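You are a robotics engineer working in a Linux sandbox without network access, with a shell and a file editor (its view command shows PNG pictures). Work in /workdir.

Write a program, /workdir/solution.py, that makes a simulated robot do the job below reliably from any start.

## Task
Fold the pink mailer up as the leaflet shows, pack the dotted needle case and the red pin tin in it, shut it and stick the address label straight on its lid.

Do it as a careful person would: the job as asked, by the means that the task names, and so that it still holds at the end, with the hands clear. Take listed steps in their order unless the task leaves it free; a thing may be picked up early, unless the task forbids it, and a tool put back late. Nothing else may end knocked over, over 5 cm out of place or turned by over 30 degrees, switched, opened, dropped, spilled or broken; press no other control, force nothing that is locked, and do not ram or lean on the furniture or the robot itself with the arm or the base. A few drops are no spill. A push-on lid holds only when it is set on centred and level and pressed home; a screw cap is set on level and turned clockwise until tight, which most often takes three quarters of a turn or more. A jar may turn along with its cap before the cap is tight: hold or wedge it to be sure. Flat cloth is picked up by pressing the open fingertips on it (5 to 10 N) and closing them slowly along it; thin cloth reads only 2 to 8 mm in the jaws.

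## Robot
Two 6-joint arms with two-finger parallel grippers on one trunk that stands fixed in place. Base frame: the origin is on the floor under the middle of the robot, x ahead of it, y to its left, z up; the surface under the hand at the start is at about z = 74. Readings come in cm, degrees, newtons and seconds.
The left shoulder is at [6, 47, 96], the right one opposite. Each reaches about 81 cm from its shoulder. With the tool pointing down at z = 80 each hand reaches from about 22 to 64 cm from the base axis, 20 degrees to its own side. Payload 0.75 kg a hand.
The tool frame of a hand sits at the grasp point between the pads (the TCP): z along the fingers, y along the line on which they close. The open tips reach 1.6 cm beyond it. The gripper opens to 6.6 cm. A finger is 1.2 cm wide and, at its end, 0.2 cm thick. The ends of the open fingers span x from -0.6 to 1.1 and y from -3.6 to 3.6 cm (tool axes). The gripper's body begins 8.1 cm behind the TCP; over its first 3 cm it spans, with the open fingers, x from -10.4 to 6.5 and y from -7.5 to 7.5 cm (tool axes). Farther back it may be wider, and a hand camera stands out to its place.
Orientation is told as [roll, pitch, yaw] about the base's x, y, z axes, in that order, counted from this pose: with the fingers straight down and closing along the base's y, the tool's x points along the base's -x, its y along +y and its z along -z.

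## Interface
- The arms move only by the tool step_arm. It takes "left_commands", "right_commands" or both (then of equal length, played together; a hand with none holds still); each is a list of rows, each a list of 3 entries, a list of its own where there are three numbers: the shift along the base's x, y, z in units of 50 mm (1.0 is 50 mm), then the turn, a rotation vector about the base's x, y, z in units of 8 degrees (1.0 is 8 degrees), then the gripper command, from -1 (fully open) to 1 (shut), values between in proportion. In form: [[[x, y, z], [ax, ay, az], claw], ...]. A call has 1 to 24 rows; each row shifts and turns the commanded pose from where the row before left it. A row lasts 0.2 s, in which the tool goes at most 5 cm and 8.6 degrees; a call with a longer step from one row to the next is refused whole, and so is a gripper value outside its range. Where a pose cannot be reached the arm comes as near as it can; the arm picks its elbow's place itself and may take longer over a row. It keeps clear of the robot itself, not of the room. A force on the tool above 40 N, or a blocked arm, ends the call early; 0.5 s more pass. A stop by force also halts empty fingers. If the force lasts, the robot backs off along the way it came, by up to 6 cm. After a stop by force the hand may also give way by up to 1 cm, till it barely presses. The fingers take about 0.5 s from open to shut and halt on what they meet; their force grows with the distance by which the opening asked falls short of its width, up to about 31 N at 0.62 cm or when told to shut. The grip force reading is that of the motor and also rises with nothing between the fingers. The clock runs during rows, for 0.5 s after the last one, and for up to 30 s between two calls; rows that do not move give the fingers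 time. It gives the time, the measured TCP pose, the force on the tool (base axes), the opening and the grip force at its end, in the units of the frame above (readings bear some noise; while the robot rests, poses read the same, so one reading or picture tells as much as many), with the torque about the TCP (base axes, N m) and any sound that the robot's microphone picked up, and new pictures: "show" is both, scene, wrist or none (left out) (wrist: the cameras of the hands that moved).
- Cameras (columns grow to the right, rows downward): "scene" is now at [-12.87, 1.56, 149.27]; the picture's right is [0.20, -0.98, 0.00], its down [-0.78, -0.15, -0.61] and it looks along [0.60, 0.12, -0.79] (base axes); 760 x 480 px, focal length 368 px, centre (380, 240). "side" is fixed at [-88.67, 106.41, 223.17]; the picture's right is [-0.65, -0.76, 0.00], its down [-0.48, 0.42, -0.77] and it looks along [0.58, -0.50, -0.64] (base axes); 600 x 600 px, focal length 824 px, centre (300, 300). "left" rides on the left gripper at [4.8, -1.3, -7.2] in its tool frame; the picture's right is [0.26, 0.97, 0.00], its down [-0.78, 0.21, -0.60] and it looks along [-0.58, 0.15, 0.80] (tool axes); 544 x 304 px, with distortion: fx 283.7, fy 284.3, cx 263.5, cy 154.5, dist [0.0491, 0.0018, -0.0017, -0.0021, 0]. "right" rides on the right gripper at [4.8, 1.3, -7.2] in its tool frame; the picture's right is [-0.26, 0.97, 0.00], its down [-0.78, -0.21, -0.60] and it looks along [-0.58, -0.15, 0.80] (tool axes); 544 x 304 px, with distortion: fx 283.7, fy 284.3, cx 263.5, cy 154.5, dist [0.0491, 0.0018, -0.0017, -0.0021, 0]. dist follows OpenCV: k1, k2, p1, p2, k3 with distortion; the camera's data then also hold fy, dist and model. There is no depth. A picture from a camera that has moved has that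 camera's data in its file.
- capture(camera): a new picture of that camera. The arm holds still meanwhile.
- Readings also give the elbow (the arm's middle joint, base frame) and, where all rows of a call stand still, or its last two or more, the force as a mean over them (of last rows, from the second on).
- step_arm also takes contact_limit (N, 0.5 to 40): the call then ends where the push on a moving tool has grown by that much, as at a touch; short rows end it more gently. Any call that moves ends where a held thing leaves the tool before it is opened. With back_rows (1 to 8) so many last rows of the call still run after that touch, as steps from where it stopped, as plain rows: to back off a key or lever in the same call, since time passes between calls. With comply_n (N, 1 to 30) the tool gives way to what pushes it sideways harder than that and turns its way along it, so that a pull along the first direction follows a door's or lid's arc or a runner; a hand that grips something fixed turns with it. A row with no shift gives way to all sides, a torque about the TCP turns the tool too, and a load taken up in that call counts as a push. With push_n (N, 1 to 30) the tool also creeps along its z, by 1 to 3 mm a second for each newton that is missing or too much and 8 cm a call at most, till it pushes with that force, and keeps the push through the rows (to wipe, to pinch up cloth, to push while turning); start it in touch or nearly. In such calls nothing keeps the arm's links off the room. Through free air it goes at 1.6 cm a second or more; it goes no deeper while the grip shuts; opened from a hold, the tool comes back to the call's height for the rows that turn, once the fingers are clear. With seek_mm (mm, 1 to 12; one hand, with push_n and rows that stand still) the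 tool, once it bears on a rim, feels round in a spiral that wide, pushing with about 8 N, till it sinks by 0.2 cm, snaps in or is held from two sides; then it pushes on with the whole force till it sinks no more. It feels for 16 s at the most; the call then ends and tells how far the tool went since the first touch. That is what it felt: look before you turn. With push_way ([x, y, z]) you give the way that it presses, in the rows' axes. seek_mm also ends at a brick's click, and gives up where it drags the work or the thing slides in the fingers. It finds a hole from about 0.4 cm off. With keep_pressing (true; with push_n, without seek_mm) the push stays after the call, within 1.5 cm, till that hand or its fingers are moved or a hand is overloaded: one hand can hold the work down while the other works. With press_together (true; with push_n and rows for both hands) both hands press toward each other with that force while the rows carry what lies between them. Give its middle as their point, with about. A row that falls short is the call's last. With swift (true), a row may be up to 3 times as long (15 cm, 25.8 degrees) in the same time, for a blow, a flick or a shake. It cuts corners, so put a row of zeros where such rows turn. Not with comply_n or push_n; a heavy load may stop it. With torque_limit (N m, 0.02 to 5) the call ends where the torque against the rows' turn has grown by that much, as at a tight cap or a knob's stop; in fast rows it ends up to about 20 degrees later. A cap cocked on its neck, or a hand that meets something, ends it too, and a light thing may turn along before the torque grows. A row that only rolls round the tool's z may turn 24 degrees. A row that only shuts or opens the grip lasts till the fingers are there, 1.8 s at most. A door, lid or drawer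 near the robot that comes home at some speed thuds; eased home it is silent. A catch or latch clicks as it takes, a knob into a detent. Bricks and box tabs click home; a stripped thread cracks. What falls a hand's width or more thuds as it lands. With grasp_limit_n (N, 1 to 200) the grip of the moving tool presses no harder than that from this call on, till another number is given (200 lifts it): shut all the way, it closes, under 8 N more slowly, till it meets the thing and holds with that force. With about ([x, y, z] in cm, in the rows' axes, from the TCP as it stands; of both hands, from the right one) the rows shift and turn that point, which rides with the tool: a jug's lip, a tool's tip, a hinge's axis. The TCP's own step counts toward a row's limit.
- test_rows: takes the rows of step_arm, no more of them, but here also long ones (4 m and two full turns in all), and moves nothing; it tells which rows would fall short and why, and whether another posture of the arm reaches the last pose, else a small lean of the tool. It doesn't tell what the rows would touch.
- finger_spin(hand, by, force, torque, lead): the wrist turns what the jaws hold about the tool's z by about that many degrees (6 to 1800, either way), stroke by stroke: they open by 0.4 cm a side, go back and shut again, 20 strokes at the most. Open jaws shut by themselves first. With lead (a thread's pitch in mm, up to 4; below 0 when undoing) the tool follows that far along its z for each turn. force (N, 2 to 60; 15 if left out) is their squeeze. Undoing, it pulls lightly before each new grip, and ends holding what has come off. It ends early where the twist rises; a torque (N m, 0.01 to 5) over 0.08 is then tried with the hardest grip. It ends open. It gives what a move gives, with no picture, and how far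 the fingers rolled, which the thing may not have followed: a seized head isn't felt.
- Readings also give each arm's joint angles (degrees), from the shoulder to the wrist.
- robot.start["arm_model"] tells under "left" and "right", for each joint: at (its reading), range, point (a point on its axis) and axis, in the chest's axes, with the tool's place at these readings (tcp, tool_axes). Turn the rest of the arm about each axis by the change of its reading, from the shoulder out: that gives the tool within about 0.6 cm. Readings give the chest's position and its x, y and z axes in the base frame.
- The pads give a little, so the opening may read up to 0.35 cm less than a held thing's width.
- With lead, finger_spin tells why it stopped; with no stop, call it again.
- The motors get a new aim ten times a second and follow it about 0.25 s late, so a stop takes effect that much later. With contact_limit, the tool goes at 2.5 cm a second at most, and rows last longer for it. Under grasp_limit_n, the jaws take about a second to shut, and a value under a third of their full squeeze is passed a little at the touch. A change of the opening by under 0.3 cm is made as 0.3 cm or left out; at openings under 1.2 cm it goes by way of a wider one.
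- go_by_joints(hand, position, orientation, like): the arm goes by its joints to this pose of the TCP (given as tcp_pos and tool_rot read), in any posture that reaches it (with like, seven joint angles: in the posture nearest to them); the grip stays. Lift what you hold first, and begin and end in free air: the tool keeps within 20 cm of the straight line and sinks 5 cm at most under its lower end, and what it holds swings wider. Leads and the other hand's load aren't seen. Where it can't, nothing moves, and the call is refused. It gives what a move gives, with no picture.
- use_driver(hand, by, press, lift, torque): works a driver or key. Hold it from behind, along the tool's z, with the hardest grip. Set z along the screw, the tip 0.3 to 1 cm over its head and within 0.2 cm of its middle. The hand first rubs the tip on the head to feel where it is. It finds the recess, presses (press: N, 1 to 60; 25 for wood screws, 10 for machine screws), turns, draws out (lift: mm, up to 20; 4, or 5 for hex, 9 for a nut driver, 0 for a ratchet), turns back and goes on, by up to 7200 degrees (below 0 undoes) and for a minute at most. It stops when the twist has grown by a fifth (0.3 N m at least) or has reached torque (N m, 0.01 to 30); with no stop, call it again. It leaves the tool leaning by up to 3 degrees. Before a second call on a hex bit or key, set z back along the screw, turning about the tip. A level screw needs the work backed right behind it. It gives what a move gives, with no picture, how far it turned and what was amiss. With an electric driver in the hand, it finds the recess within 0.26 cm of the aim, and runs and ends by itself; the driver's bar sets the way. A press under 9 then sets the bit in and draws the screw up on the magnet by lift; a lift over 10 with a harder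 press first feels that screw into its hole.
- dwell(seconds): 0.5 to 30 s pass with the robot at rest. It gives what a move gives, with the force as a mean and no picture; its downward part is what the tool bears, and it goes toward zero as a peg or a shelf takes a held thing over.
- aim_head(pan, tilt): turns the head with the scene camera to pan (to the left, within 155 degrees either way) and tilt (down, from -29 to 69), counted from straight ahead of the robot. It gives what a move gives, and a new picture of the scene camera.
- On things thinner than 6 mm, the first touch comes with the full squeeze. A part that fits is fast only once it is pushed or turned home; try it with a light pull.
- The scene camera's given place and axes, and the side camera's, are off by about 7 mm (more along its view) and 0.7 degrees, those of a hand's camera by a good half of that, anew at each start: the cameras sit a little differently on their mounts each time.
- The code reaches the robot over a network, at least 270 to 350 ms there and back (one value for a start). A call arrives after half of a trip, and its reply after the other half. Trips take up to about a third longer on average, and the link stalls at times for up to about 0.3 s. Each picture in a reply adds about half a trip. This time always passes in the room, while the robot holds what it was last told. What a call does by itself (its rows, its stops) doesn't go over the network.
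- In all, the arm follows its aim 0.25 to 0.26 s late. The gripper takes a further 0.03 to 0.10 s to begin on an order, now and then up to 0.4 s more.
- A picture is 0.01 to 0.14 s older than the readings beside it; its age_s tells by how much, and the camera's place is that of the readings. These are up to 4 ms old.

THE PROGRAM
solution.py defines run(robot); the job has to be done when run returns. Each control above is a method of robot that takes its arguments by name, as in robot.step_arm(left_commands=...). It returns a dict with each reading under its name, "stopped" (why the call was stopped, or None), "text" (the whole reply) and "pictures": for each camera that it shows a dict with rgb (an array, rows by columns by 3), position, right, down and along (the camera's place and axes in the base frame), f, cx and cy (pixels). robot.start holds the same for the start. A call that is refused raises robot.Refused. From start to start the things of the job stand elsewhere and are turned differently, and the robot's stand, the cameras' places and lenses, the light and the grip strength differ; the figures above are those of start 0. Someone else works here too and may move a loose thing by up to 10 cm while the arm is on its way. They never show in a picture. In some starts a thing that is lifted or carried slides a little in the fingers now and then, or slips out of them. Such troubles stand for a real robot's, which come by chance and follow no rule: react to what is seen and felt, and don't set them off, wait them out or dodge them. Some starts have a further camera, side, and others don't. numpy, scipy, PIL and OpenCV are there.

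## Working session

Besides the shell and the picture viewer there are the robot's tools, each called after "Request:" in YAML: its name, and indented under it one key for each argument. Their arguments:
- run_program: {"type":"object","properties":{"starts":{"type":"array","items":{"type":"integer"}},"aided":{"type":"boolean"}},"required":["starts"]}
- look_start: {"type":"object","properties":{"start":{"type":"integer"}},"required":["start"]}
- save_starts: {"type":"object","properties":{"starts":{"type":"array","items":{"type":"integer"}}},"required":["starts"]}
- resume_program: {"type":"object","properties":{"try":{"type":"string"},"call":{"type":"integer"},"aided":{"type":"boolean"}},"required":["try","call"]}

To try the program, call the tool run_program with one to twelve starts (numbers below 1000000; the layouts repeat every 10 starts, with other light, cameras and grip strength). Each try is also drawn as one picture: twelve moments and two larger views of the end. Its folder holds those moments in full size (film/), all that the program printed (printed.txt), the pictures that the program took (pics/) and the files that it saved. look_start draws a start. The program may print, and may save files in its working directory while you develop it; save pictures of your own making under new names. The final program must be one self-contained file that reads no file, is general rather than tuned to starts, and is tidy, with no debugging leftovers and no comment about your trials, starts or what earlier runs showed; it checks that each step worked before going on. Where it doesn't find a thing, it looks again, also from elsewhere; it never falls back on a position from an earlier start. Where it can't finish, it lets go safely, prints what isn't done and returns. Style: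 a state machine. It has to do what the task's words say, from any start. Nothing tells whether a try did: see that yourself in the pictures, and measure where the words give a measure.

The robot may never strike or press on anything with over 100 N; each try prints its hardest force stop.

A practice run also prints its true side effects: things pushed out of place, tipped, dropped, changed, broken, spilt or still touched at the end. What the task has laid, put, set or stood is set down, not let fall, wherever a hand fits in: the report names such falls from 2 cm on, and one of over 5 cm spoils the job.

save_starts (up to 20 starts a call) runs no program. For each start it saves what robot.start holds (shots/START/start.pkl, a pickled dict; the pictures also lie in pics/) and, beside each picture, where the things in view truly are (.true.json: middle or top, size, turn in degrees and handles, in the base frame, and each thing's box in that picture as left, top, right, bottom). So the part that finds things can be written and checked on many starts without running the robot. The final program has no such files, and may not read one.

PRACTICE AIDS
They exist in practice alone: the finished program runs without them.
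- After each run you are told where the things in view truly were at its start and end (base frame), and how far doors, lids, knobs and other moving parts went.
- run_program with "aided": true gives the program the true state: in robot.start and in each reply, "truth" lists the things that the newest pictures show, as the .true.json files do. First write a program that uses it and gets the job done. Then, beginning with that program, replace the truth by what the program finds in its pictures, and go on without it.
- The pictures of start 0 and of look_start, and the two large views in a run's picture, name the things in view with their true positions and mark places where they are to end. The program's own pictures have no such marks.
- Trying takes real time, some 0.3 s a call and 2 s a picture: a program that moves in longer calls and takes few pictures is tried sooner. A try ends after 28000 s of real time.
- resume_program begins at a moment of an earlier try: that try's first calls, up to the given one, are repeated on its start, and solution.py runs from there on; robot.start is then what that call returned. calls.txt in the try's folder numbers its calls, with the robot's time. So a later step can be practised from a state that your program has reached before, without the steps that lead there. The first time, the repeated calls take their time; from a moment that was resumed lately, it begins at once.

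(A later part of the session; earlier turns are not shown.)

```bash
cd /workdir/dev; cat fold.py
```

```text
# ----------------------------------------------------------------- folding

def rest_angle(bend, held=False):
    """Where a crease comes to rest after it has been bent this far, and perhaps held there a while."""
    return (0.625 if held else 0.55) * max(bend - 8, 0)


def across(R, way):
    """The line on which the jaws close, pointing the same way as `way`."""
    return R[:, 1] * np.sign(R[:, 1] @ way)


def outward(box, name):
    """The way in which a flap points while the mailer lies flat."""
    return box.way(*PANELS[name][2], 0)


def free_edge(box, name, aside):
    """A point on the outer face of a flap's free edge, and the way in which the flap points."""
    _, _, out, outline = PANELS[name]
    u, v = np.multiply(out, np.dot(outline, out).max()) + aside * np.abs(out[::-1])
    return box.at(u, v, -SKIN, name), box.frames[name][0] @ vec(*out, 0)


def stance(box, s, out, ahead, roll):
    """Tool axes for a hand that leans out to side s and towards the front; at roll 0 its camera is on the lid's side."""
    return leaning(box.way(s * np.tan(np.radians(out)), -np.tan(np.radians(ahead)), 1),
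                   box.way(-s * sin(roll), cos(roll), 0))


def spring(box, name, rest, stiffness, radius):
    """The force with which a flap must be pushed at this distance from its crease."""
    angle = box.angle[name]
    return stiffness * max(angle - max(rest, rest_angle(angle)), 0) / radius * box.frames[name][0][:, 2]


def against(box, name, u, v, R):
    """Where the shut fingers go to touch a panel's outer face, their tip before the point (u, v)."""
    axes = box.frames[name][0]
    fingers = np.array([(x, y * (0.2 + 0.25 * back), -back) for back in np.arange(0, 6, 0.25) for y in (-1, 1)
                        for x in np.linspace(-0.6 - 0.42 * back, 0.6 + 0.15 * back, 7)]) @ R.T @ axes
    reach = max(z for x, y, z in fingers if inside_outline(PANELS[name][3], (u + x, v + y)))
    return box.at(u, v, -SKIN - reach, name)


def under_edge(box, name, aside, R, width, out, bite=1.4):
    """Where the hand is when the pad of its outer finger bears a raised flap."""
    edge, way = free_edge(box, name, aside)
    pad = -R[:, 2]
    if way @ out < pad @ out:
        pad = way
    bite = min(bite, (edge[2] - box.place[2] - 0.25) / max(pad[2], 0.01)) if way @ out > 0 else bite
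    return edge - bite * pad - across(R, out) * width / 2


class Folder(Base):
    def hand(self, s):
        """The arm on the side of the mailer where u has this sign."""
        return self.right if s > 0 else self.left

    def room(self, arm, tip, R, width=GAPE):
        """How freely a hand stands at a pose: 1 is enough."""
        return min(ease(arm, tip, R) / 5, 2 * clearance(hull(tip, R, width), self.blocks), 1.5)

    def look_pose(self, s):
        return self.box.at(17 * s, -1.5, 10.5), stance(self.box, s, 5, 4, -90)

    def look(self, *outcomes, shift=1.0, twist=4):
        """Draws both hands back and measures the mailer; each outcome is a guess, {crease: (angle, doubt)}."""
        for attempt in range(3):
            if attempt:
                self.belief.expect(outcomes[0] if outcomes else {})
                self.survey()
            self.travel({self.hand(s): self.look_pose(s) for s in (-1, 1)}, OPEN, show="wrist", grasp_limit_n=200)
            views, best, share = [self.view(arm.name) for arm in self.arms], None, 0.0
            for outcome in outcomes or [{}]:
                trial = self.belief.copy()
                trial.expect(outcome)
                trial.loosen(shift, twist)
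                found = trial.observe(views, (0, -9, 9), 70)
                self.report("  guess", round(found, 2))
                if found > share:
                    best, share = trial, found
                if share > 0.93:
                    break
            if share > FITS:
                self.adopt(best)
                self.report("look", round(share, 2))
                return
        raise Failed("the mailer cannot be made out")

    def glance(self, arm):
        """Checks in a hand's picture that the mailer is still about where it was taken to be."""
        before = self.box
        self.belief.loosen(0.7, 2)
        share = self.belief.observe([self.view(arm.name)])
        self.adopt(self.belief)
        self.report("  glance", round(share, 2), self.box.place - before.place, round(self.box.yaw - before.yaw, 1))
        return share > FITS and np.linalg.norm(self.box.place - before.place) < 2.5 and abs(self.box.yaw - before.yaw) < 6

    def approach(self, poses, grips, back=7):
        """Takes hands to {arm: (tip, R)}, the last stretch along their fingers."""
        paths = {arm: arm.swing_to(tip - back * R[:, 2], R) for arm, (tip, R) in poses.items()}
        longest = max(map(len, paths.values()))
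        for arm, (tip, R) in poses.items():
            paths[arm][0].grip = grips[arm]
            paths[arm] += [Way()] * (longest - len(paths[arm])) + [Way(tip - 1.5 * R[:, 2], rows=3), Way(tip, rows=3)]
        self.move(paths, step=4.5, swing=8, grasp_limit_n=200)

    def press(self, arm, force=21):
        """Presses down with the fingertips where they stand, until the arm reads this force."""
        for _ in range(5):
            missing = force - arm.force[2]
            if missing < 3 and arm.push[2]:
                break
            self.go(arm, Way(push=arm.push - np.clip(0.75 * missing, 2, 13) * Z, rows=2), free=False, leading=0)
        self.report("   press", arm.push, arm.force)

    def leave(self, *arms, back=8):
        """Draws hands back along their fingers."""
        self.move({arm: [Way(push=np.zeros(3), rows=2), Way(arm.aimed[0] - back * arm.aimed[1][:, 2])]
                          for arm in arms})

    def lift_plan(self, arm, name, aside):
        """The best upright stance and inward tilt for lifting a flat flap, after their score."""
        edge, out = free_edge(self.box, name, aside)[0], outward(self.box, name)
        along, options = np.cross(Z, out), []
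        for slant in (0, 0.18, -0.18, 0.36, -0.36):
            for camera in (along, -along):
                R = leaning(Z + slant * along, camera)
                first = self.room(arm, edge - 2.4 * out, turn(7 * along) @ R)
                for tilt in (42, 34, 26):
                    tilted = turn(-tilt * along) @ R
                    free = min(first, self.room(arm, edge - 6.5 * out + 3 * across(tilted, out), tilted), 1)
                    options.append((4 * free + tilt / 42 - (3 if name == "front" else 0.6) * abs(slant)
                                    - 0.001 * np.linalg.norm(rotvec(R @ arm.aimed[1].T)), R, tilt))
                    if free >= min(first, 1):
                        break
        return max(options, key=lambda option: option[0])

    def lift_edge(self, arm, name, aside):
        """Clamps a flat flap between one fingertip at its edge and one pressed on the card, and tips it up."""
        _, upright, tilt = self.lift_plan(arm, name, aside)
        edge, out = free_edge(self.box, name, aside)[0], outward(self.box, name)
        along = np.cross(Z, out)
        self.report("  lift", name, tilt, round(upright[:, 2] @ along, 2))

        def posed(finger, side, lean, width, **more):
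            R = turn(lean * along) @ upright
            return Way(finger - side * across(R, out) * width / 2, R, **more)

        start = posed(edge + 0.6 * out + 5 * Z, 1, 5.5, GAPE)
        self.travel({arm: (start.tip, start.R)}, OPEN, show="wrist")
        if not self.glance(arm):
            return False
        edge = free_edge(self.box, name, aside)[0]
        start = posed(edge + 0.6 * out + 0.6 * Z, 1, 5.5, GAPE)
        self.go(arm, Way(start.tip + 1.5 * Z, rows=2), Way(start.tip, rows=3), grasp_limit_n=200)
        self.go(arm, Way(rows=5), Way(start.tip - 1.3 * out, rows=10), Way(rows=1), free=False,
                push_n=3, push_way=[0, 0, -1])
        tip, R = arm.pose()
        finger = edge - 0.7 * out + (tip + across(R, out) * GAPE / 2 - edge)[2] * Z
        self.belief.state[POSE[:2]] -= 0.9 * out[:2]
        arm.goal = arm.solve(posed(finger, 1, 5.5, GAPE).tip, start.R, arm.goal)[0]
        arm.told = arm.goal + arm.lead
        steps = [(3.4, GAPE), (2.4, 6.28), (1.3, 5.96)] if name == "front" else [(3.9, GAPE), (2.9, 6.28), (1.9, 5.96), (0.9, 5.64)]
        self.go(arm, posed(finger, 1, *steps[0], push=-10 * Z - 3 * out, rows=4), free=False, leading=0)
        self.press(arm, 24)
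        push = arm.push
        self.go(arm, *[posed(finger + 0.115 * max(2.4 - lean, 0) * Z - (GAPE - width) / 4 * out, 1, lean, width,
                             grip=jaws(width), push=push, rows=4) for lean, width in steps[1:]], free=False, leading=0)
        self.grip(arm, SHUT, 6)
        clamped, (tip, R) = arm.width, arm.aimed
        anchor = tip - across(R, out) * clamped / 2
        for leans in (np.linspace(steps[-1][0], -16, 7), np.linspace(-16, -tilt, 7)):
            self.go(arm, *[posed(anchor, -1, lean, clamped - 0.6 * sin(lean) ** 2, push=push, rows=2)
                           for lean in leans[1:]], free=False)
            self.report("   tilt", round(leans[-1]), round(clamped, 2), arm.width, arm.force)
            held = arm.width > clamped - 1.0
            if not held:
                break
        tip, R = arm.aimed
        self.insist(arm, Way(push=0.6 * push), Way(tip + 0.2 * across(R, out), grip=jaws(arm.width + 0.45), rows=2),
                    Way(anchor + across(R, out) * GAPE / 2 + 0.3 * Z, grip=OPEN, rows=2),
                    Way(tip + out + 3.5 * Z, turn(0.4 * tilt * along) @ R))
        self.belief.expect({name: (rest_angle((1.35 if "ear" in name[0] else 1.0) * tilt) if held else 4, 6)})
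        return held

    def take_plan(self, name, aside):
        """A stance in which the left hand can take a raised flap, and where the right one holds the mailer down."""
        box, arm, holder = self.box, self.left, self.right
        edge, out = free_edge(box, name, aside)[0], outward(box, name)
        poses = [(edge - 2.4 * out, leaning(Z + 0.2 * out + slant * box.v, camera))
                 for slant in (0, 0.15, -0.15, 0.3, -0.3) for camera in (-box.v, box.v)]
        tip, R = max(poses, key=lambda pose: min(self.room(arm, *pose), 1) - abs(pose[1][:, 2] @ box.v)
                     - 0.002 * abs(arm.posture(*pose)[0][5] - 50))
        body, options = np.vstack([hull(tip, R), hull(tip - 2 * out + 2 * Z, R, 1)]), []
        for u, v in ((5, aside), (7, aside), (7, aside / 2), (5, 0), (1, aside)):
            for lean in (-out, -Y, unit(-Y - out)):
                for camera in (out, box.v, -box.v):
                    hold = box.at(u, v, SKIN), leaning(Z + 0.47 * lean, camera)
                    options.append((min(gap(body, hull(*hold, 0)), 3) + 2 * min(self.room(holder, *hold, 0), 1)
                                    - 0.05 * abs(v - aside) - 0.02 * u, hold))
        return R, max(options, key=lambda option: option[0])[1]

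    def take_flap(self, name, aside):
        """Takes a raised flap between the left hand's jaws, turning it nearly upright."""
        box, arm, out = self.box, self.left, outward(self.box, name)
        R, hold = self.take_plan(name, aside)
        ways = []
        for k, width in zip(np.linspace(0, 1, 6), (4.5, 4.5, 3.5, 2.5, 1.7, 1.2)):
            angle = box.angle[name] + k * (76 - box.angle[name])
            bent = box.bent({name: angle} if "ear" in name[0] else {name: angle - 36 * k, ("rim", -1): 12 * k, ("outer", -1): 24 * k})
            ways.append(Way(under_edge(bent, name, aside, R, width, out, 2.2) - 0.15 * out, R, jaws(width), rows=3))
        self.approach({arm: (ways[0].tip + 1.1 * out, R), self.right: hold}, {arm: jaws(4.5), self.right: SHUT}, 5)
        self.press(self.right)
        self.go(arm, *ways, free=False)
        self.grip(arm, SHUT)
        self.leave(self.right, back=12)
        self.report("  take", arm.width)
        return 0.1 < arm.width < 0.7

    def drag(self, arm, stops):
        """Slides the mailer, held by one hand, through these (place, yaw)."""
        box, (tip, R) = self.box, arm.aimed
        held, yaw, ways = box.local(tip), box.yaw, [Way(tip + 0.4 * Z, rows=2)]
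        for place, yaw in stops:
            there = Mailer(place, yaw, list(box.angle.values()))
            ways.append(Way(there.at(*held) + 0.4 * Z, there.R @ box.R.T @ R))
        self.go(arm, *ways, Way(ways[-1].tip - 0.4 * Z, rows=3), step=1.2, swing=4)
        self.belief.state[POSE] = *stops[-1][0], yaw

    def bend_front(self, target):
        """Pushes the raised front wall over, so far that it springs back to upright."""
        box, arm, holder, ways = self.box, self.right, self.left, []
        rest = box.angle["front"]
        for angle in np.linspace(rest, target, 14):
            bent = box.bent({"front": angle})
            R = stance(box, 1, 8, np.interp(angle, (25, 110), (7, 25)), -90)
            width = np.interp(angle, (60, 130), (GAPE, 4.5))
            ways.append(Way(under_edge(bent, "front", 2.6, R, width, -box.v), R, jaws(width),
                            spring(bent, "front", rest, 0.67, 4.6) * (0.7, 0.7, 1) + 1.5 * box.v * (angle < 70)
                            - 0.4 * max(angle - 142, 0) * Z, rows=2))
        hold = box.at(-4.5, 3.2, SKIN), stance(box, -1, 33, -8, 90)
        self.approach({arm: (ways[0].tip - 1.0 * box.v, ways[0].R), holder: hold}, {arm: ways[0].grip, holder: SHUT}, 6)
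        self.press(holder, 25)
        for part in (ways[:8], ways[8:] + [Way(rows=24)]):
            self.go(arm, *part, free=False)
            self.report("   front", box.local(arm.tip) - box.local(arm.aimed[0]), arm.force)
        back = [way for way in ways[::-1] if way.tip @ box.v > under_edge(box.bent({"front": 84}), "front", 2.6, way.R, 6, -box.v) @ box.v]
        self.go(arm, *[Way(way.tip, way.R, way.grip) for way in back[1::2] + back[-1:]], Way(back[-1].tip - 0.5 * box.v + 5 * Z))
        self.leave(holder)

    @staticmethod
    def ear_pinch(box):
        """The pose in which the fingers lie along the left back ear, slanted towards the lid."""
        R = box.frames["back ear", -1][0]
        return box.at(-9.9, 8.0, 0, ("back ear", -1)), leaning(R @ vec(-cos(36), sin(36), 0), R[:, 1])

    def bend_back(self, target):
        """Pinches the left back ear and rolls the back wall over the base, which the board holds flat."""
        box, arm, ear, ways = self.box, self.left, ("back ear", -1), []
        for angle in np.linspace(max(box.angle["back"], 14), target, 15):
            bent = box.bent({"back": angle, ear: np.interp(angle, (14, 90, 160), (42, 0, -30)),
                             "lid": min(0, 1.7 * (152 - angle))})
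            ways.append(Way(*self.ear_pinch(bent), push=-np.interp(angle, (60, 150), (0, 9)) * Z, rows=2))
        self.approach({arm: (ways[0].tip, ways[0].R)}, {arm: jaws(3.2)}, 5)
        self.grip(arm, SHUT)
        self.report("  pinch", arm.width)
        if not 0.1 < arm.width < 0.7:
            self.leave(arm)
            return
        for part in (ways[1:8], ways[8:] + [Way(rows=24)]):
            self.go(arm, *part)
            self.report("   roll", arm.tip - arm.aimed[0], rotvec(arm.pose()[1] @ arm.aimed[1].T), arm.force, arm.width)
        self.go(arm, *ways[-2:6:-1])
        self.grip(arm, jaws(3.5))
        self.leave(arm, back=6)

    def hold_base(self, s):
        """Where the other hand holds the base down while side s is folded."""
        box = self.box
        return box.at(-3.8 * s, 0.3, SKIN), stance(box, -s, 13, 11, 0)

    def ear_ways(self, ear, target):
        """A fingertip's path round an ear's hinge, from behind the ear to the target angle."""
        box, (kind, s), ways = self.box, ear, []
        t, rest, wall = (1 if kind == "back ear" else -1), box.angle[ear], PANELS[ear][0]
        stances = np.array(((40, -24, -100), (44, 0, -118), (44, 14, -162)) if t > 0 else
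                           ((34, -10, -55), (42, -8, -80), (42, -9, -105)))
        for angle in np.linspace(rest - 14, target, 14):
            bent = box.bent({ear: angle, wall: box.angle[wall] + np.interp(angle, (80, 140), (0, 7))})
            R = stance(box, s, *[np.interp(angle, (0, 75, 150), column) for column in stances.T])
            radius = np.interp(angle, (30, 85, 135), (3.9, 3.2, 4.0))
            height = np.interp(angle, (10, 85, 150), (1.3, 1.8, 1.1))
            ways.append(Way(against(bent, ear, (EAR_U + radius) * s, (HALF_V + height) * t, R), R,
                            push=0.7 * spring(bent, ear, rest, 0.2, radius) * (1 - (angle > 90) * abs(box.v)), rows=2))
            ways[-1].angle = angle
        return ways

    def bend_ears(self, s, ears):
        """Pushes ears of one side far into the box, so that they spring back to square."""
        arm, holder = self.hand(s), self.hand(-s)
        for k, ear in enumerate(ears):
            target = 152 if ear[0] == "back ear" else 147
            ways = self.ear_ways(ear, target)
            poses = {arm: (ways[0].tip, ways[0].R), **({} if k else {holder: self.hold_base(s)})}
            self.approach(poses, {arm: SHUT, holder: SHUT}, 8)
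            if not k:
                self.press(holder)
            for part in (ways[1:10], ways[10:] + [Way(rows=16)]):
                self.go(arm, *part, free=False)
                self.report("   ear", self.box.local(arm.tip) - self.box.local(arm.aimed[0]), arm.force)
            back = [Way(way.tip, way.R) for way in ways[-2::-1] if way.angle > 70]
            self.go(arm, *back, Way(back[-1].tip - 7 * back[-1].R[:, 2]))
            self.belief.expect({ear: (rest_angle(target, True), 10)})
        self.leave(holder, back=9)

    def raise_side(self, s):
        """Pushes a side flap up from the board until it stands by itself."""
        box, arm, flap, out = self.box, self.hand(s), ("inner", s), s * self.box.u
        start, ways = box.angle[flap] + box.angle["rim", s], []
        for k in np.linspace(0, 1, 10):
            outer = box.angle["outer", s] * (1 - k) + 84 * k ** 1.2
            bent = box.bent({("outer", s): outer, ("rim", s): box.angle["rim", s] * (1 - k) + 16 * k,
                             flap: box.angle[flap] * (1 - k) + 26 * k})
            R = stance(box, s, np.interp(k, (0.2, 0.9), (8, 26)), 4, 180)
            width = np.interp(k, (0.4, 1), (GAPE, 4.5))
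            ways.append(Way(under_edge(bent, flap, 0, R, width, out, 1.6), R, jaws(width),
                            (1 + k) * bent.frames[flap][0][:, 2] - out * (1 - k), rows=2))
        holder = self.hand(-s)
        self.approach({arm: (ways[0].tip + 1.0 * out, ways[0].R), holder: self.hold_base(s)}, {arm: OPEN, holder: SHUT}, 8)
        self.press(holder)
        for part in (ways[:4], ways[4:]):
            self.go(arm, *part, free=False)
            self.report("   raise", box.local(arm.tip) - box.local(arm.aimed[0]), arm.force)
        self.go(arm, *[Way(way.tip, way.R, way.grip) for way in ways[-2:4:-1]], Way(ways[5].tip + 0.5 * out + 4.5 * Z))
        self.belief.expect({("outer", s): (42, 5), ("rim", s): (5, 5), flap: (17, 5)})

    def square_wall(self, wall, s):
        """Pinches an ear of a sagging wall and holds the wall upright by it until the crease has set."""
        box, arm, ear, ways = self.box, self.hand(s), (wall + " ear", s), []
        t, lean = (1, 26) if wall == "back" else (-1, -12)
        for angle in np.linspace(box.angle[wall], 92, 3):
            bent = box.bent({wall: angle})
            R = bent.frames[ear][0]
            ways.append(Way(bent.at(s * (EAR_U + 3.1), t * (HALF_V + 2.9), 0, ear),
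                            leaning(R @ vec(s * sin(lean), t * cos(lean), 0), -s * t * R[:, 0]), push=-1.5 * len(ways) * Z, rows=3))
        self.approach({arm: (ways[0].tip, ways[0].R)}, {arm: jaws(2.6)}, 5)
        self.grip(arm, SHUT)
        self.go(arm, *ways[1:], Way(rows=18), free=False)
        self.report("   wall held", arm.width, box.local(arm.tip) - box.local(arm.aimed[0]), arm.force)
        self.insist(arm, Way(push=np.zeros(3)), Way(grip=jaws(2.6), rows=4))
        self.leave(arm, back=6)
        self.belief.expect({wall: (85, 3)})

    def roll_ways(self, s):
        """The path on which one finger rolls a side flap over the ears while the other backs its wall."""
        box, flap, out, ways = self.box, ("inner", s), s * self.box.u, []
        creases, corner = (("outer", s), ("rim", s), flap), box.at(s * (HALF_U + SKIN), 0, 5.6)
        first = np.array([box.angle[name] for name in creases])
        for *angles, reach, lean, slack, force in (
                (*(first - (14, 0, 0)), 3.3, 25, None, 0), (*first, 3.3, 25, None, 0.5), (60, 8, 24, 3.3, 25, None, 1.2),
                (76, 10, 30, 3.3, 25, None, 1.8), (90, 14, 36, 3.4, 25, None, 2.4), (91, 30, 42, 3.6, 25, 1.0, 3),
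                (91, 47, 47, 3.8, 25, 0.4, 3), (91, 65, 47, 3.9, 20, 0.1, 2), (90, 80, 48, 4.1, 10, 0, 2),
                (90, 88, 54, 4.2, 0, 0, 1), (90, 90, 60, 4.3, -8, 0, 1)):
            bent = box.bent(dict(zip(creases, np.maximum(angles, first) if ways else angles)))
            R = stance(box, s, lean, np.interp(lean, (5, 25), (28, 6)), 180)
            finger = bent.at(s * (INNER_U + reach), 0, -SKIN - 0.15, flap)
            width = (np.interp(angles[0], (30, 80), (2, 5)) if slack is None else
                     min(max(((corner - finger) @ out + slack) / cos(lean), (corner - finger) @ across(R, out)), GAPE))
            push = force * bent.frames[flap][0][:, 2] if slack is None else -force * Z
            ways.append(Way(finger + across(R, out) * width / 2, R, jaws(width), push, rows=3))
        return ways

    def latch(self, arm, way, out):
        """Squeezes a rolled side shut, its tab clear of the floor, and strokes it down; True once the tab has clicked."""
        clicks, width = self.clicks, GAPE * (1 - way.grip) / 2
        for _ in range(2):
            self.go(arm, way, *[Way(way.tip + across(way.R, out) * (width - narrower) / 2, way.R, jaws(narrower), -2 * Z, rows=3)
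                                for narrower in np.linspace(width, 1.6, 4)[1:]], free=False, grasp_limit_n=22)
            self.grip(arm, SHUT, 22)
            self.report("   squeezed", arm.width)
            for limit, force in ((7, 13), (6, 17), (9, 21)):
                if self.clicks == clicks and arm.width < 1.3:
                    self.go(arm, Way(rows=3), Way(push=-force * Z, rows=5), Way(rows=3), free=False, grasp_limit_n=limit)
                    self.report("   pressed", limit, self.box.local(arm.tip), arm.width, arm.force)
            self.insist(arm, Way(push=np.zeros(3)), Way(grip=jaws(2.4), rows=3))
            if self.clicks > clicks:
                return True
        return False

    def roll_side(self, s):
        """Rolls a standing side flap over the ears and latches it."""
        arm, holder, out, ways = self.hand(s), self.hand(-s), s * self.box.u, self.roll_ways(s)
        self.go(arm, Way(arm.aimed[0] + 1.5 * Z), Way(ways[0].tip + 5.5 * Z + 0.8 * out, ways[0].R, ways[0].grip), Way(rows=2),
                Way(ways[0].tip + 0.8 * out, rows=3))
        self.go(arm, *ways[1:8], free=False)
        self.report("   over", self.box.local(arm.tip) - self.box.local(arm.aimed[0]), arm.force, arm.width)
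        self.leave(holder, back=9)
        self.travel({holder: self.look_pose(-s)}, OPEN)
        self.go(arm, *ways[8:], free=False)
        self.report("   over", self.box.local(arm.tip) - self.box.local(arm.aimed[0]), arm.force, arm.width)
        latched = self.latch(arm, ways[-1], out)
        if not latched:
            self.go(arm, *[Way(way.tip, way.R, way.grip, rows=2) for way in ways[:2:-1]], Way(ways[2].tip + 3 * Z))
        self.leave(arm, back=7)
        self.report("   left")
        return latched
```

```bash
cd /workdir/dev; cat lid.py things.py
```

```text
# ----------------------------------------------------------------- the lid

class Closer(Folder):
    def hold_side(self, s):
        """Takes the finished side wall s between the jaws and bears on it."""
        box, arm = self.box, self.hand(s)
        self.approach({arm: (box.at(7.96 * s, -0.8, 3.3), stance(box, s, 0, 30, 0))}, {arm: jaws(3)}, 6)
        self.grip(arm, SHUT)
        self.go(arm, Way(push=-6 * Z, rows=2), free=False, leading=0)
        self.report("   side held", arm.width, arm.force)
        return 0.7 < arm.width < 1.3

    def let_go(self, arm, width=3.0, back=7):
        self.insist(arm, Way(push=np.zeros(3)), Way(grip=jaws(width), rows=4))
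        self.leave(arm, back=back)

    def bend_wing(self, s, target):
        """Pinches a wing of the upright lid from above and turns it far inwards."""
        box, arm, wing, ways = self.box, self.hand(s), ("wing", s), []
        rest = box.angle[wing]
        for angle in np.linspace(rest, target, 12):
            bent = box.bent({wing: angle})
            R = bent.frames[wing][0]
            ways.append(Way(bent.at(s * (WING_U + 2.9), 16.7, 0, wing),
                            leaning(R @ vec(s * sin(25), cos(25), 0), s * R[:, 0]), rows=2))
            ways[-1].angle = angle
        self.approach({arm: (ways[0].tip, ways[0].R)}, {arm: jaws(3)}, 6)
        self.grip(arm, SHUT)
        self.report("   wing", arm.width)
        if 0.1 < arm.width < 0.7:
            for part in (ways[1:7], ways[7:] + [Way(rows=14)]):
                self.go(arm, *part, free=False, holding=True)
                self.report("   wing", box.local(arm.tip) - box.local(arm.aimed[0]), arm.force, arm.width)
            self.go(arm, *[way for way in ways[-2::-1] if way.angle > rest_angle(target, True) - 5], free=False)
            self.belief.expect({wing: (rest_angle(target, True), 8)})
        self.let_go(arm)

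    def bend_tuck(self, s, target):
        """Pinches the tuck and tips it forwards while the lid leans back."""
        box, arm = self.box, self.hand(s)
        lid, tuck = box.angle["lid"], box.angle["tuck"]

        def pinch(lid, tuck, **more):
            bent = box.bent({"lid": lid, "tuck": tuck})
            R = bent.frames["tuck"][0]
            return Way(bent.at(2.5 * s, 21.9, 0, "tuck"), leaning(R @ vec(s * sin(15), cos(15), 0), s * R[:, 0]), **more)

        first = min(tuck, 60 - lid)
        ways = [pinch(lid * (1 - k) - 40 * k, first + k * (target - first), rows=2) for k in np.linspace(0, 1, 12)]
        self.approach({arm: (pinch(lid, tuck).tip, ways[0].R)}, {arm: jaws(3 + 0.1 * (tuck - first))}, 6 - 0.06 * (tuck - first))
        self.grip(arm, SHUT)
        self.report("   tuck", arm.width)
        if 0.1 < arm.width < 0.7:
            for part in (ways[1:7], ways[7:] + [Way(rows=14)]):
                self.go(arm, *part, free=False, holding=True)
                self.report("   tuck", box.local(arm.tip) - box.local(arm.aimed[0]), arm.force, arm.width)
            self.go(arm, pinch(-10, rest_angle(target, True), rows=8), free=False)
            self.belief.expect({"tuck": (rest_angle(target, True), 8), "lid": (-12, 8)})
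        self.let_go(arm)

    def squeeze_ways(self, s, target):
        """The path on which one finger folds a wing against the lid while the other backs the lid."""
        box, wing, ways = self.box, ("wing", s), []
        rest, R, back = box.angle[wing], stance(box, s, 50, box.angle["lid"], 90), -box.frames["lid"][0][:, 2]
        for angle in np.linspace(rest - 20, target, 12):
            bent = box.bent({wing: angle})
            finger = bent.at(s * (WING_U + 3.1), 16.4, -SKIN - 0.45 * max(sin(angle), 0) ** 2, wing)
            width = (box.at(0, 16.4, -SKIN - np.interp(angle, (90, 115), (0.7, 0)), "lid") - finger) @ back
            push = 0.6 * spring(bent, wing, rest, 0.27, 3.1)
            ways.append(Way(finger + across(R, back) * width / 2, R, jaws(width), push - back * (push @ back), rows=2))
        return ways

    def squeeze_wings(self, target):
        box = self.box
        paths = {self.hand(s): self.squeeze_ways(s, target) for s in (-1, 1)}
        self.approach({arm: (ways[0].tip, ways[0].R) for arm, ways in paths.items()}, {arm: ways[0].grip for arm, ways in paths.items()}, 4)
        for part in (slice(1, 7), slice(7, 10), slice(10, None)):
            self.move({arm: ways[part] for arm, ways in paths.items()}, free=False)
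            self.report("   wings", *[box.local(arm.tip) - box.local(arm.aimed[0]) for arm in paths], self.left.width, self.right.width)
        self.move({arm: [Way(rows=5)] + [Way(way.tip, way.R, way.grip, rows=2) for way in ways[-2:1:-1]] for arm, ways in paths.items()})
        self.leave(*paths, back=5)
        self.belief.expect({("wing", s): (rest_angle(target, True), 10) for s in (-1, 1)})

    def hold_rim(self, s):
        """Where a hand bears on the finished side wall s, clear of the lid."""
        return self.box.at(8.1 * s, -2, 5.8), stance(self.box, s, 33, 8, 180)

    def shut_ways(self, s):
        """The path on which one finger steers the tuck behind the front wall while the other lowers the lid."""
        box, ways = self.box, []
        lid, tuck = box.angle["lid"], box.angle["tuck"]
        for lowered, folded, reach in (
                (lid - 7, tuck - 7, 3.2), (lid, tuck, 3.2), (max(lid, 15), tuck + 3, 3.2), (max(lid, 30), tuck + 8, 3.2),
                (max(lid, 43), tuck + 20, 3.2), (48, 86, 3.2), (50, 102, 3.2), (51, 117, 3.2), (58, 117, 3.2), (65, 116, 2.9), (71, 113, 2.5)):
            bent = box.bent({"lid": lowered, "tuck": folded})
            front, back = bent.at(2.5 * s, 20.5 + reach, -SKIN - 0.05, "tuck"), bent.at(2.5 * s, 17.9, -SKIN - 0.05, "lid")
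            R = stance(box, s, 12, max(lowered + folded / 2 - 90, 8), -90)
            width, push = np.linalg.norm(front - back), spring(bent, "tuck", tuck, 0.3, reach)
            push = push + spring(bent, "lid", lid, 0.55, 7.3) * (folded > 90) - bent.frames["lid"][0][:, 2] * (
                np.linalg.norm(push) * (reach + LID * cos(folded)) / 7.3 * (folded > 90))
            ways.append(Way(front + across(R, box.v) * width / 2, R, jaws(width), 0.7 * push, rows=3))
        for angle, lean in ((73, 15), (75, -3), (82, -8), (90, -8)):
            bent, R = box.bent({"lid": angle, "tuck": 180 - angle}), stance(box, s, 8, lean, -90)
            ways.append(Way(bent.at(2.5 * s, 17.9, -SKIN, "lid") - across(R, box.v) * 2.1, R, jaws(4.2), -2 * Z, rows=3))
        return ways

    def steer(self, arm, ways, extra):
        """Runs ways against a spring with an extra push; gives the extra push that brings the hand to the last of them."""
        self.go(arm, *[Way(way.tip, way.R, way.grip, way.push + extra, way.rows) for way in ways], free=False)
        for _ in range(2):
            miss = arm.aimed[0] - arm.tip
            self.report("   steer", -miss @ self.box.R, arm.push, arm.force, arm.width)
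            if np.linalg.norm(miss) < 0.3:
                break
            self.go(arm, Way(push=arm.push + 0.8 * arm.stiffness() @ miss, rows=3), free=False)
        return arm.push - ways[-1].push

    def shut_lid(self, s):
        """Steers lid and tuck into the box and presses the lid home."""
        box, arm, holder, ways = self.box, self.hand(s), self.hand(-s), self.shut_ways(s)
        self.approach({holder: self.hold_rim(-s), arm: (ways[0].tip, ways[0].R)}, {holder: SHUT, arm: ways[0].grip}, 6)
        self.press(holder, 20)
        extra = np.zeros(3)
        for part in (ways[1:6], ways[6:8], ways[8:9], ways[9:11]):
            extra = self.steer(arm, part, extra)
        for part in (ways[11:13], ways[13:]):
            self.go(arm, *part, free=False)
            self.report("   lid", box.local(arm.tip) - box.local(arm.aimed[0]), arm.force, arm.width)
        self.press(arm, 10)
        self.go(arm, Way(rows=18), free=False)
        self.report("   down", box.local(arm.tip), arm.force)
        self.leave(arm, holder)
        self.report("   left")
        self.belief.expect({("wing", 1): (90, 1), ("wing", -1): (90, 1)})
        self.look({"lid": (88, 5), "tuck": (92, 2)}, {"lid": (52, 8), "tuck": (43, 10)}, shift=1.5, twist=5)

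# ------------------------------------------------------------ loose things

FEEDER = 7.5                            # height of the label above the board, cm
COMPASS = np.array([(cos(a), sin(a)) for a in range(0, 360, 10)])


def oblong(length, width, z):
    return [(x * length / 2, y * width / 2, z) for x in (-1, 1) for y in (-1, 1)]


# name: (corners about the middle of its underside, length, width)
THINGS = {"needle case": (np.array(oblong(7.9, 5.1, 0.1) + oblong(7.9, 5.1, 0.8) + oblong(7.3, 4.5, 1.45)), 8.0, 5.2),
          "pin tin": (np.array([(*2.5 * way, z) for way in COMPASS for z in (0, 1.6)]), 5.0, 5.0),
          "label": (np.array(oblong(7.5, 4.9, 0) + oblong(7.2, 5.7, 0) + oblong(6.4, 6.0, 0)), 7.5, 6.0)}


def masks(name, view):
    """Where a picture has the colour of this thing, by stricter and laxer measures."""
    r, g, b = cv2.GaussianBlur(np.float32(view.rgb), (0, 0), 0.7).transpose(2, 0, 1)
    if name == "label":
        grey = np.minimum(np.minimum(r, g), b)
        return [np.uint8((grey > level * np.percentile(grey, 98)) & (r < 1.12 * g + 8)) for level in (0.45, 0.6, 0.72, 0.84)]
    found = ([(b > k * r + 10) & (b > 1.08 * g + 5) for k in (1.2, 1.5)] if name == "needle case" else
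             [(r > k * g + 8) & (r > 0.9 * k * b + 8) for k in (1.3, 2.0, 2.6)])
    return [cv2.morphologyEx(np.uint8(mask), cv2.MORPH_CLOSE, np.ones((9, 9) if view.arm else (3, 3))) for mask in found]


def trimmed(outline, mask):
    """An outline without its thin offshoots."""
    size = int(0.085 * np.sqrt(cv2.contourArea(outline))) * 2 + 1
    core = cv2.morphologyEx(cv2.fillPoly(np.zeros_like(mask), [outline], 1), cv2.MORPH_OPEN,
                            cv2.getStructuringElement(cv2.MORPH_ELLIPSE, (size, size)))
    return np.concatenate(cv2.findContours(core, cv2.RETR_EXTERNAL, cv2.CHAIN_APPROX_NONE)[0] or [outline])


def patches(name, view, framed):
    """The outlines of the patches that may be this thing; `framed` ones have something dark round them."""
    grey, coloured = view.rgb.min(2), masks(name, view)
    for mask in coloured:
        outlines, tree = cv2.findContours(mask, cv2.RETR_CCOMP, cv2.CHAIN_APPROX_NONE)
        for k, outline in enumerate(outlines):
            if tree[0, k, 3] < 0 and cv2.contourArea(outline) > (500 if view.arm else 100):
                if name == "label":
                    outline = trimmed(outline, mask)
                inside = cv2.fillPoly(np.zeros_like(mask), [cv2.convexHull(outline)], 1)
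                ring = cv2.dilate(inside, np.ones((9, 9))) > inside
                if name == "label":
                    likely = not framed or np.median(grey[ring]) < 0.55 * np.median(grey[inside > 0])
                else:
                    likely = coloured[-1][inside > 0].mean() > 0.05
                if likely:
                    yield outline[:, 0].astype(float)


class Thing:
    """A loose thing as a picture shows it: the middle of its underside, and the way of its long side."""

    def __init__(self, name, view, outline, level, doubt):
        self.name, (corners, length, width) = name, THINGS[name]
        reach = outline @ COMPASS.T
        free = ndimage.minimum_filter(view.clear, 7)[tuple(np.int32(outline[reach.argmax(0)]).T[::-1])] > 0
        middle, sides, yaw = cv2.minAreaRect(np.float32(view.on_plane(outline, level + corners[:, 2].mean())[:, :2]))
        self.whole, self.misfit, self.place, self.yaw = free.mean(), np.inf, vec(*middle, level), yaw
        if free.sum() < 8 or not 0.5 * width < max(sides) < 1.8 * length:
            return

        def misses(pose):
            pixels = view.project(corners @ turn(Z * pose[3]).T + pose[:3])
            return np.r_[((pixels @ COMPASS.T).max(0) - reach.max(0) - pose[4])[free], (pose[2] - level) / doubt, 2 * pose[4] - 1]

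        best = min((least_squares(misses, (*middle, level, yaw + twist, 0.5), loss="soft_l1", bounds=([-np.inf] * 4 + [-1], [np.inf] * 4 + [2]))
                    for twist in (0, 90)), key=lambda fit: fit.cost)
        self.place, self.yaw = best.x[:3], (best.x[3] + 90) % 180 - 90
        self.misfit = np.abs(best.fun).mean() * np.linalg.norm(self.place - view.place) / view.focal[0]

    @property
    def along(self):
        return vec(cos(self.yaw), sin(self.yaw), 0)


def spot(name, view, level, doubt=0.1, near=None, within=14.0):
    """The thing of this name in a picture, standing at about this height, or None."""
    def likely(place):
        return 15 < place[0] < 80 and abs(place[1]) < 60 if near is None else np.linalg.norm(place - near) < within

    found = [Thing(name, view, outline, level, doubt) for outline in patches(name, view, name == "label" and within > 5)]
    return min((thing for thing in found if thing.misfit < (0.2 if view.arm else 0.45) and likely(thing.place)),
               key=lambda thing: thing.misfit + 0.2 * (1 - thing.whole), default=None)
```

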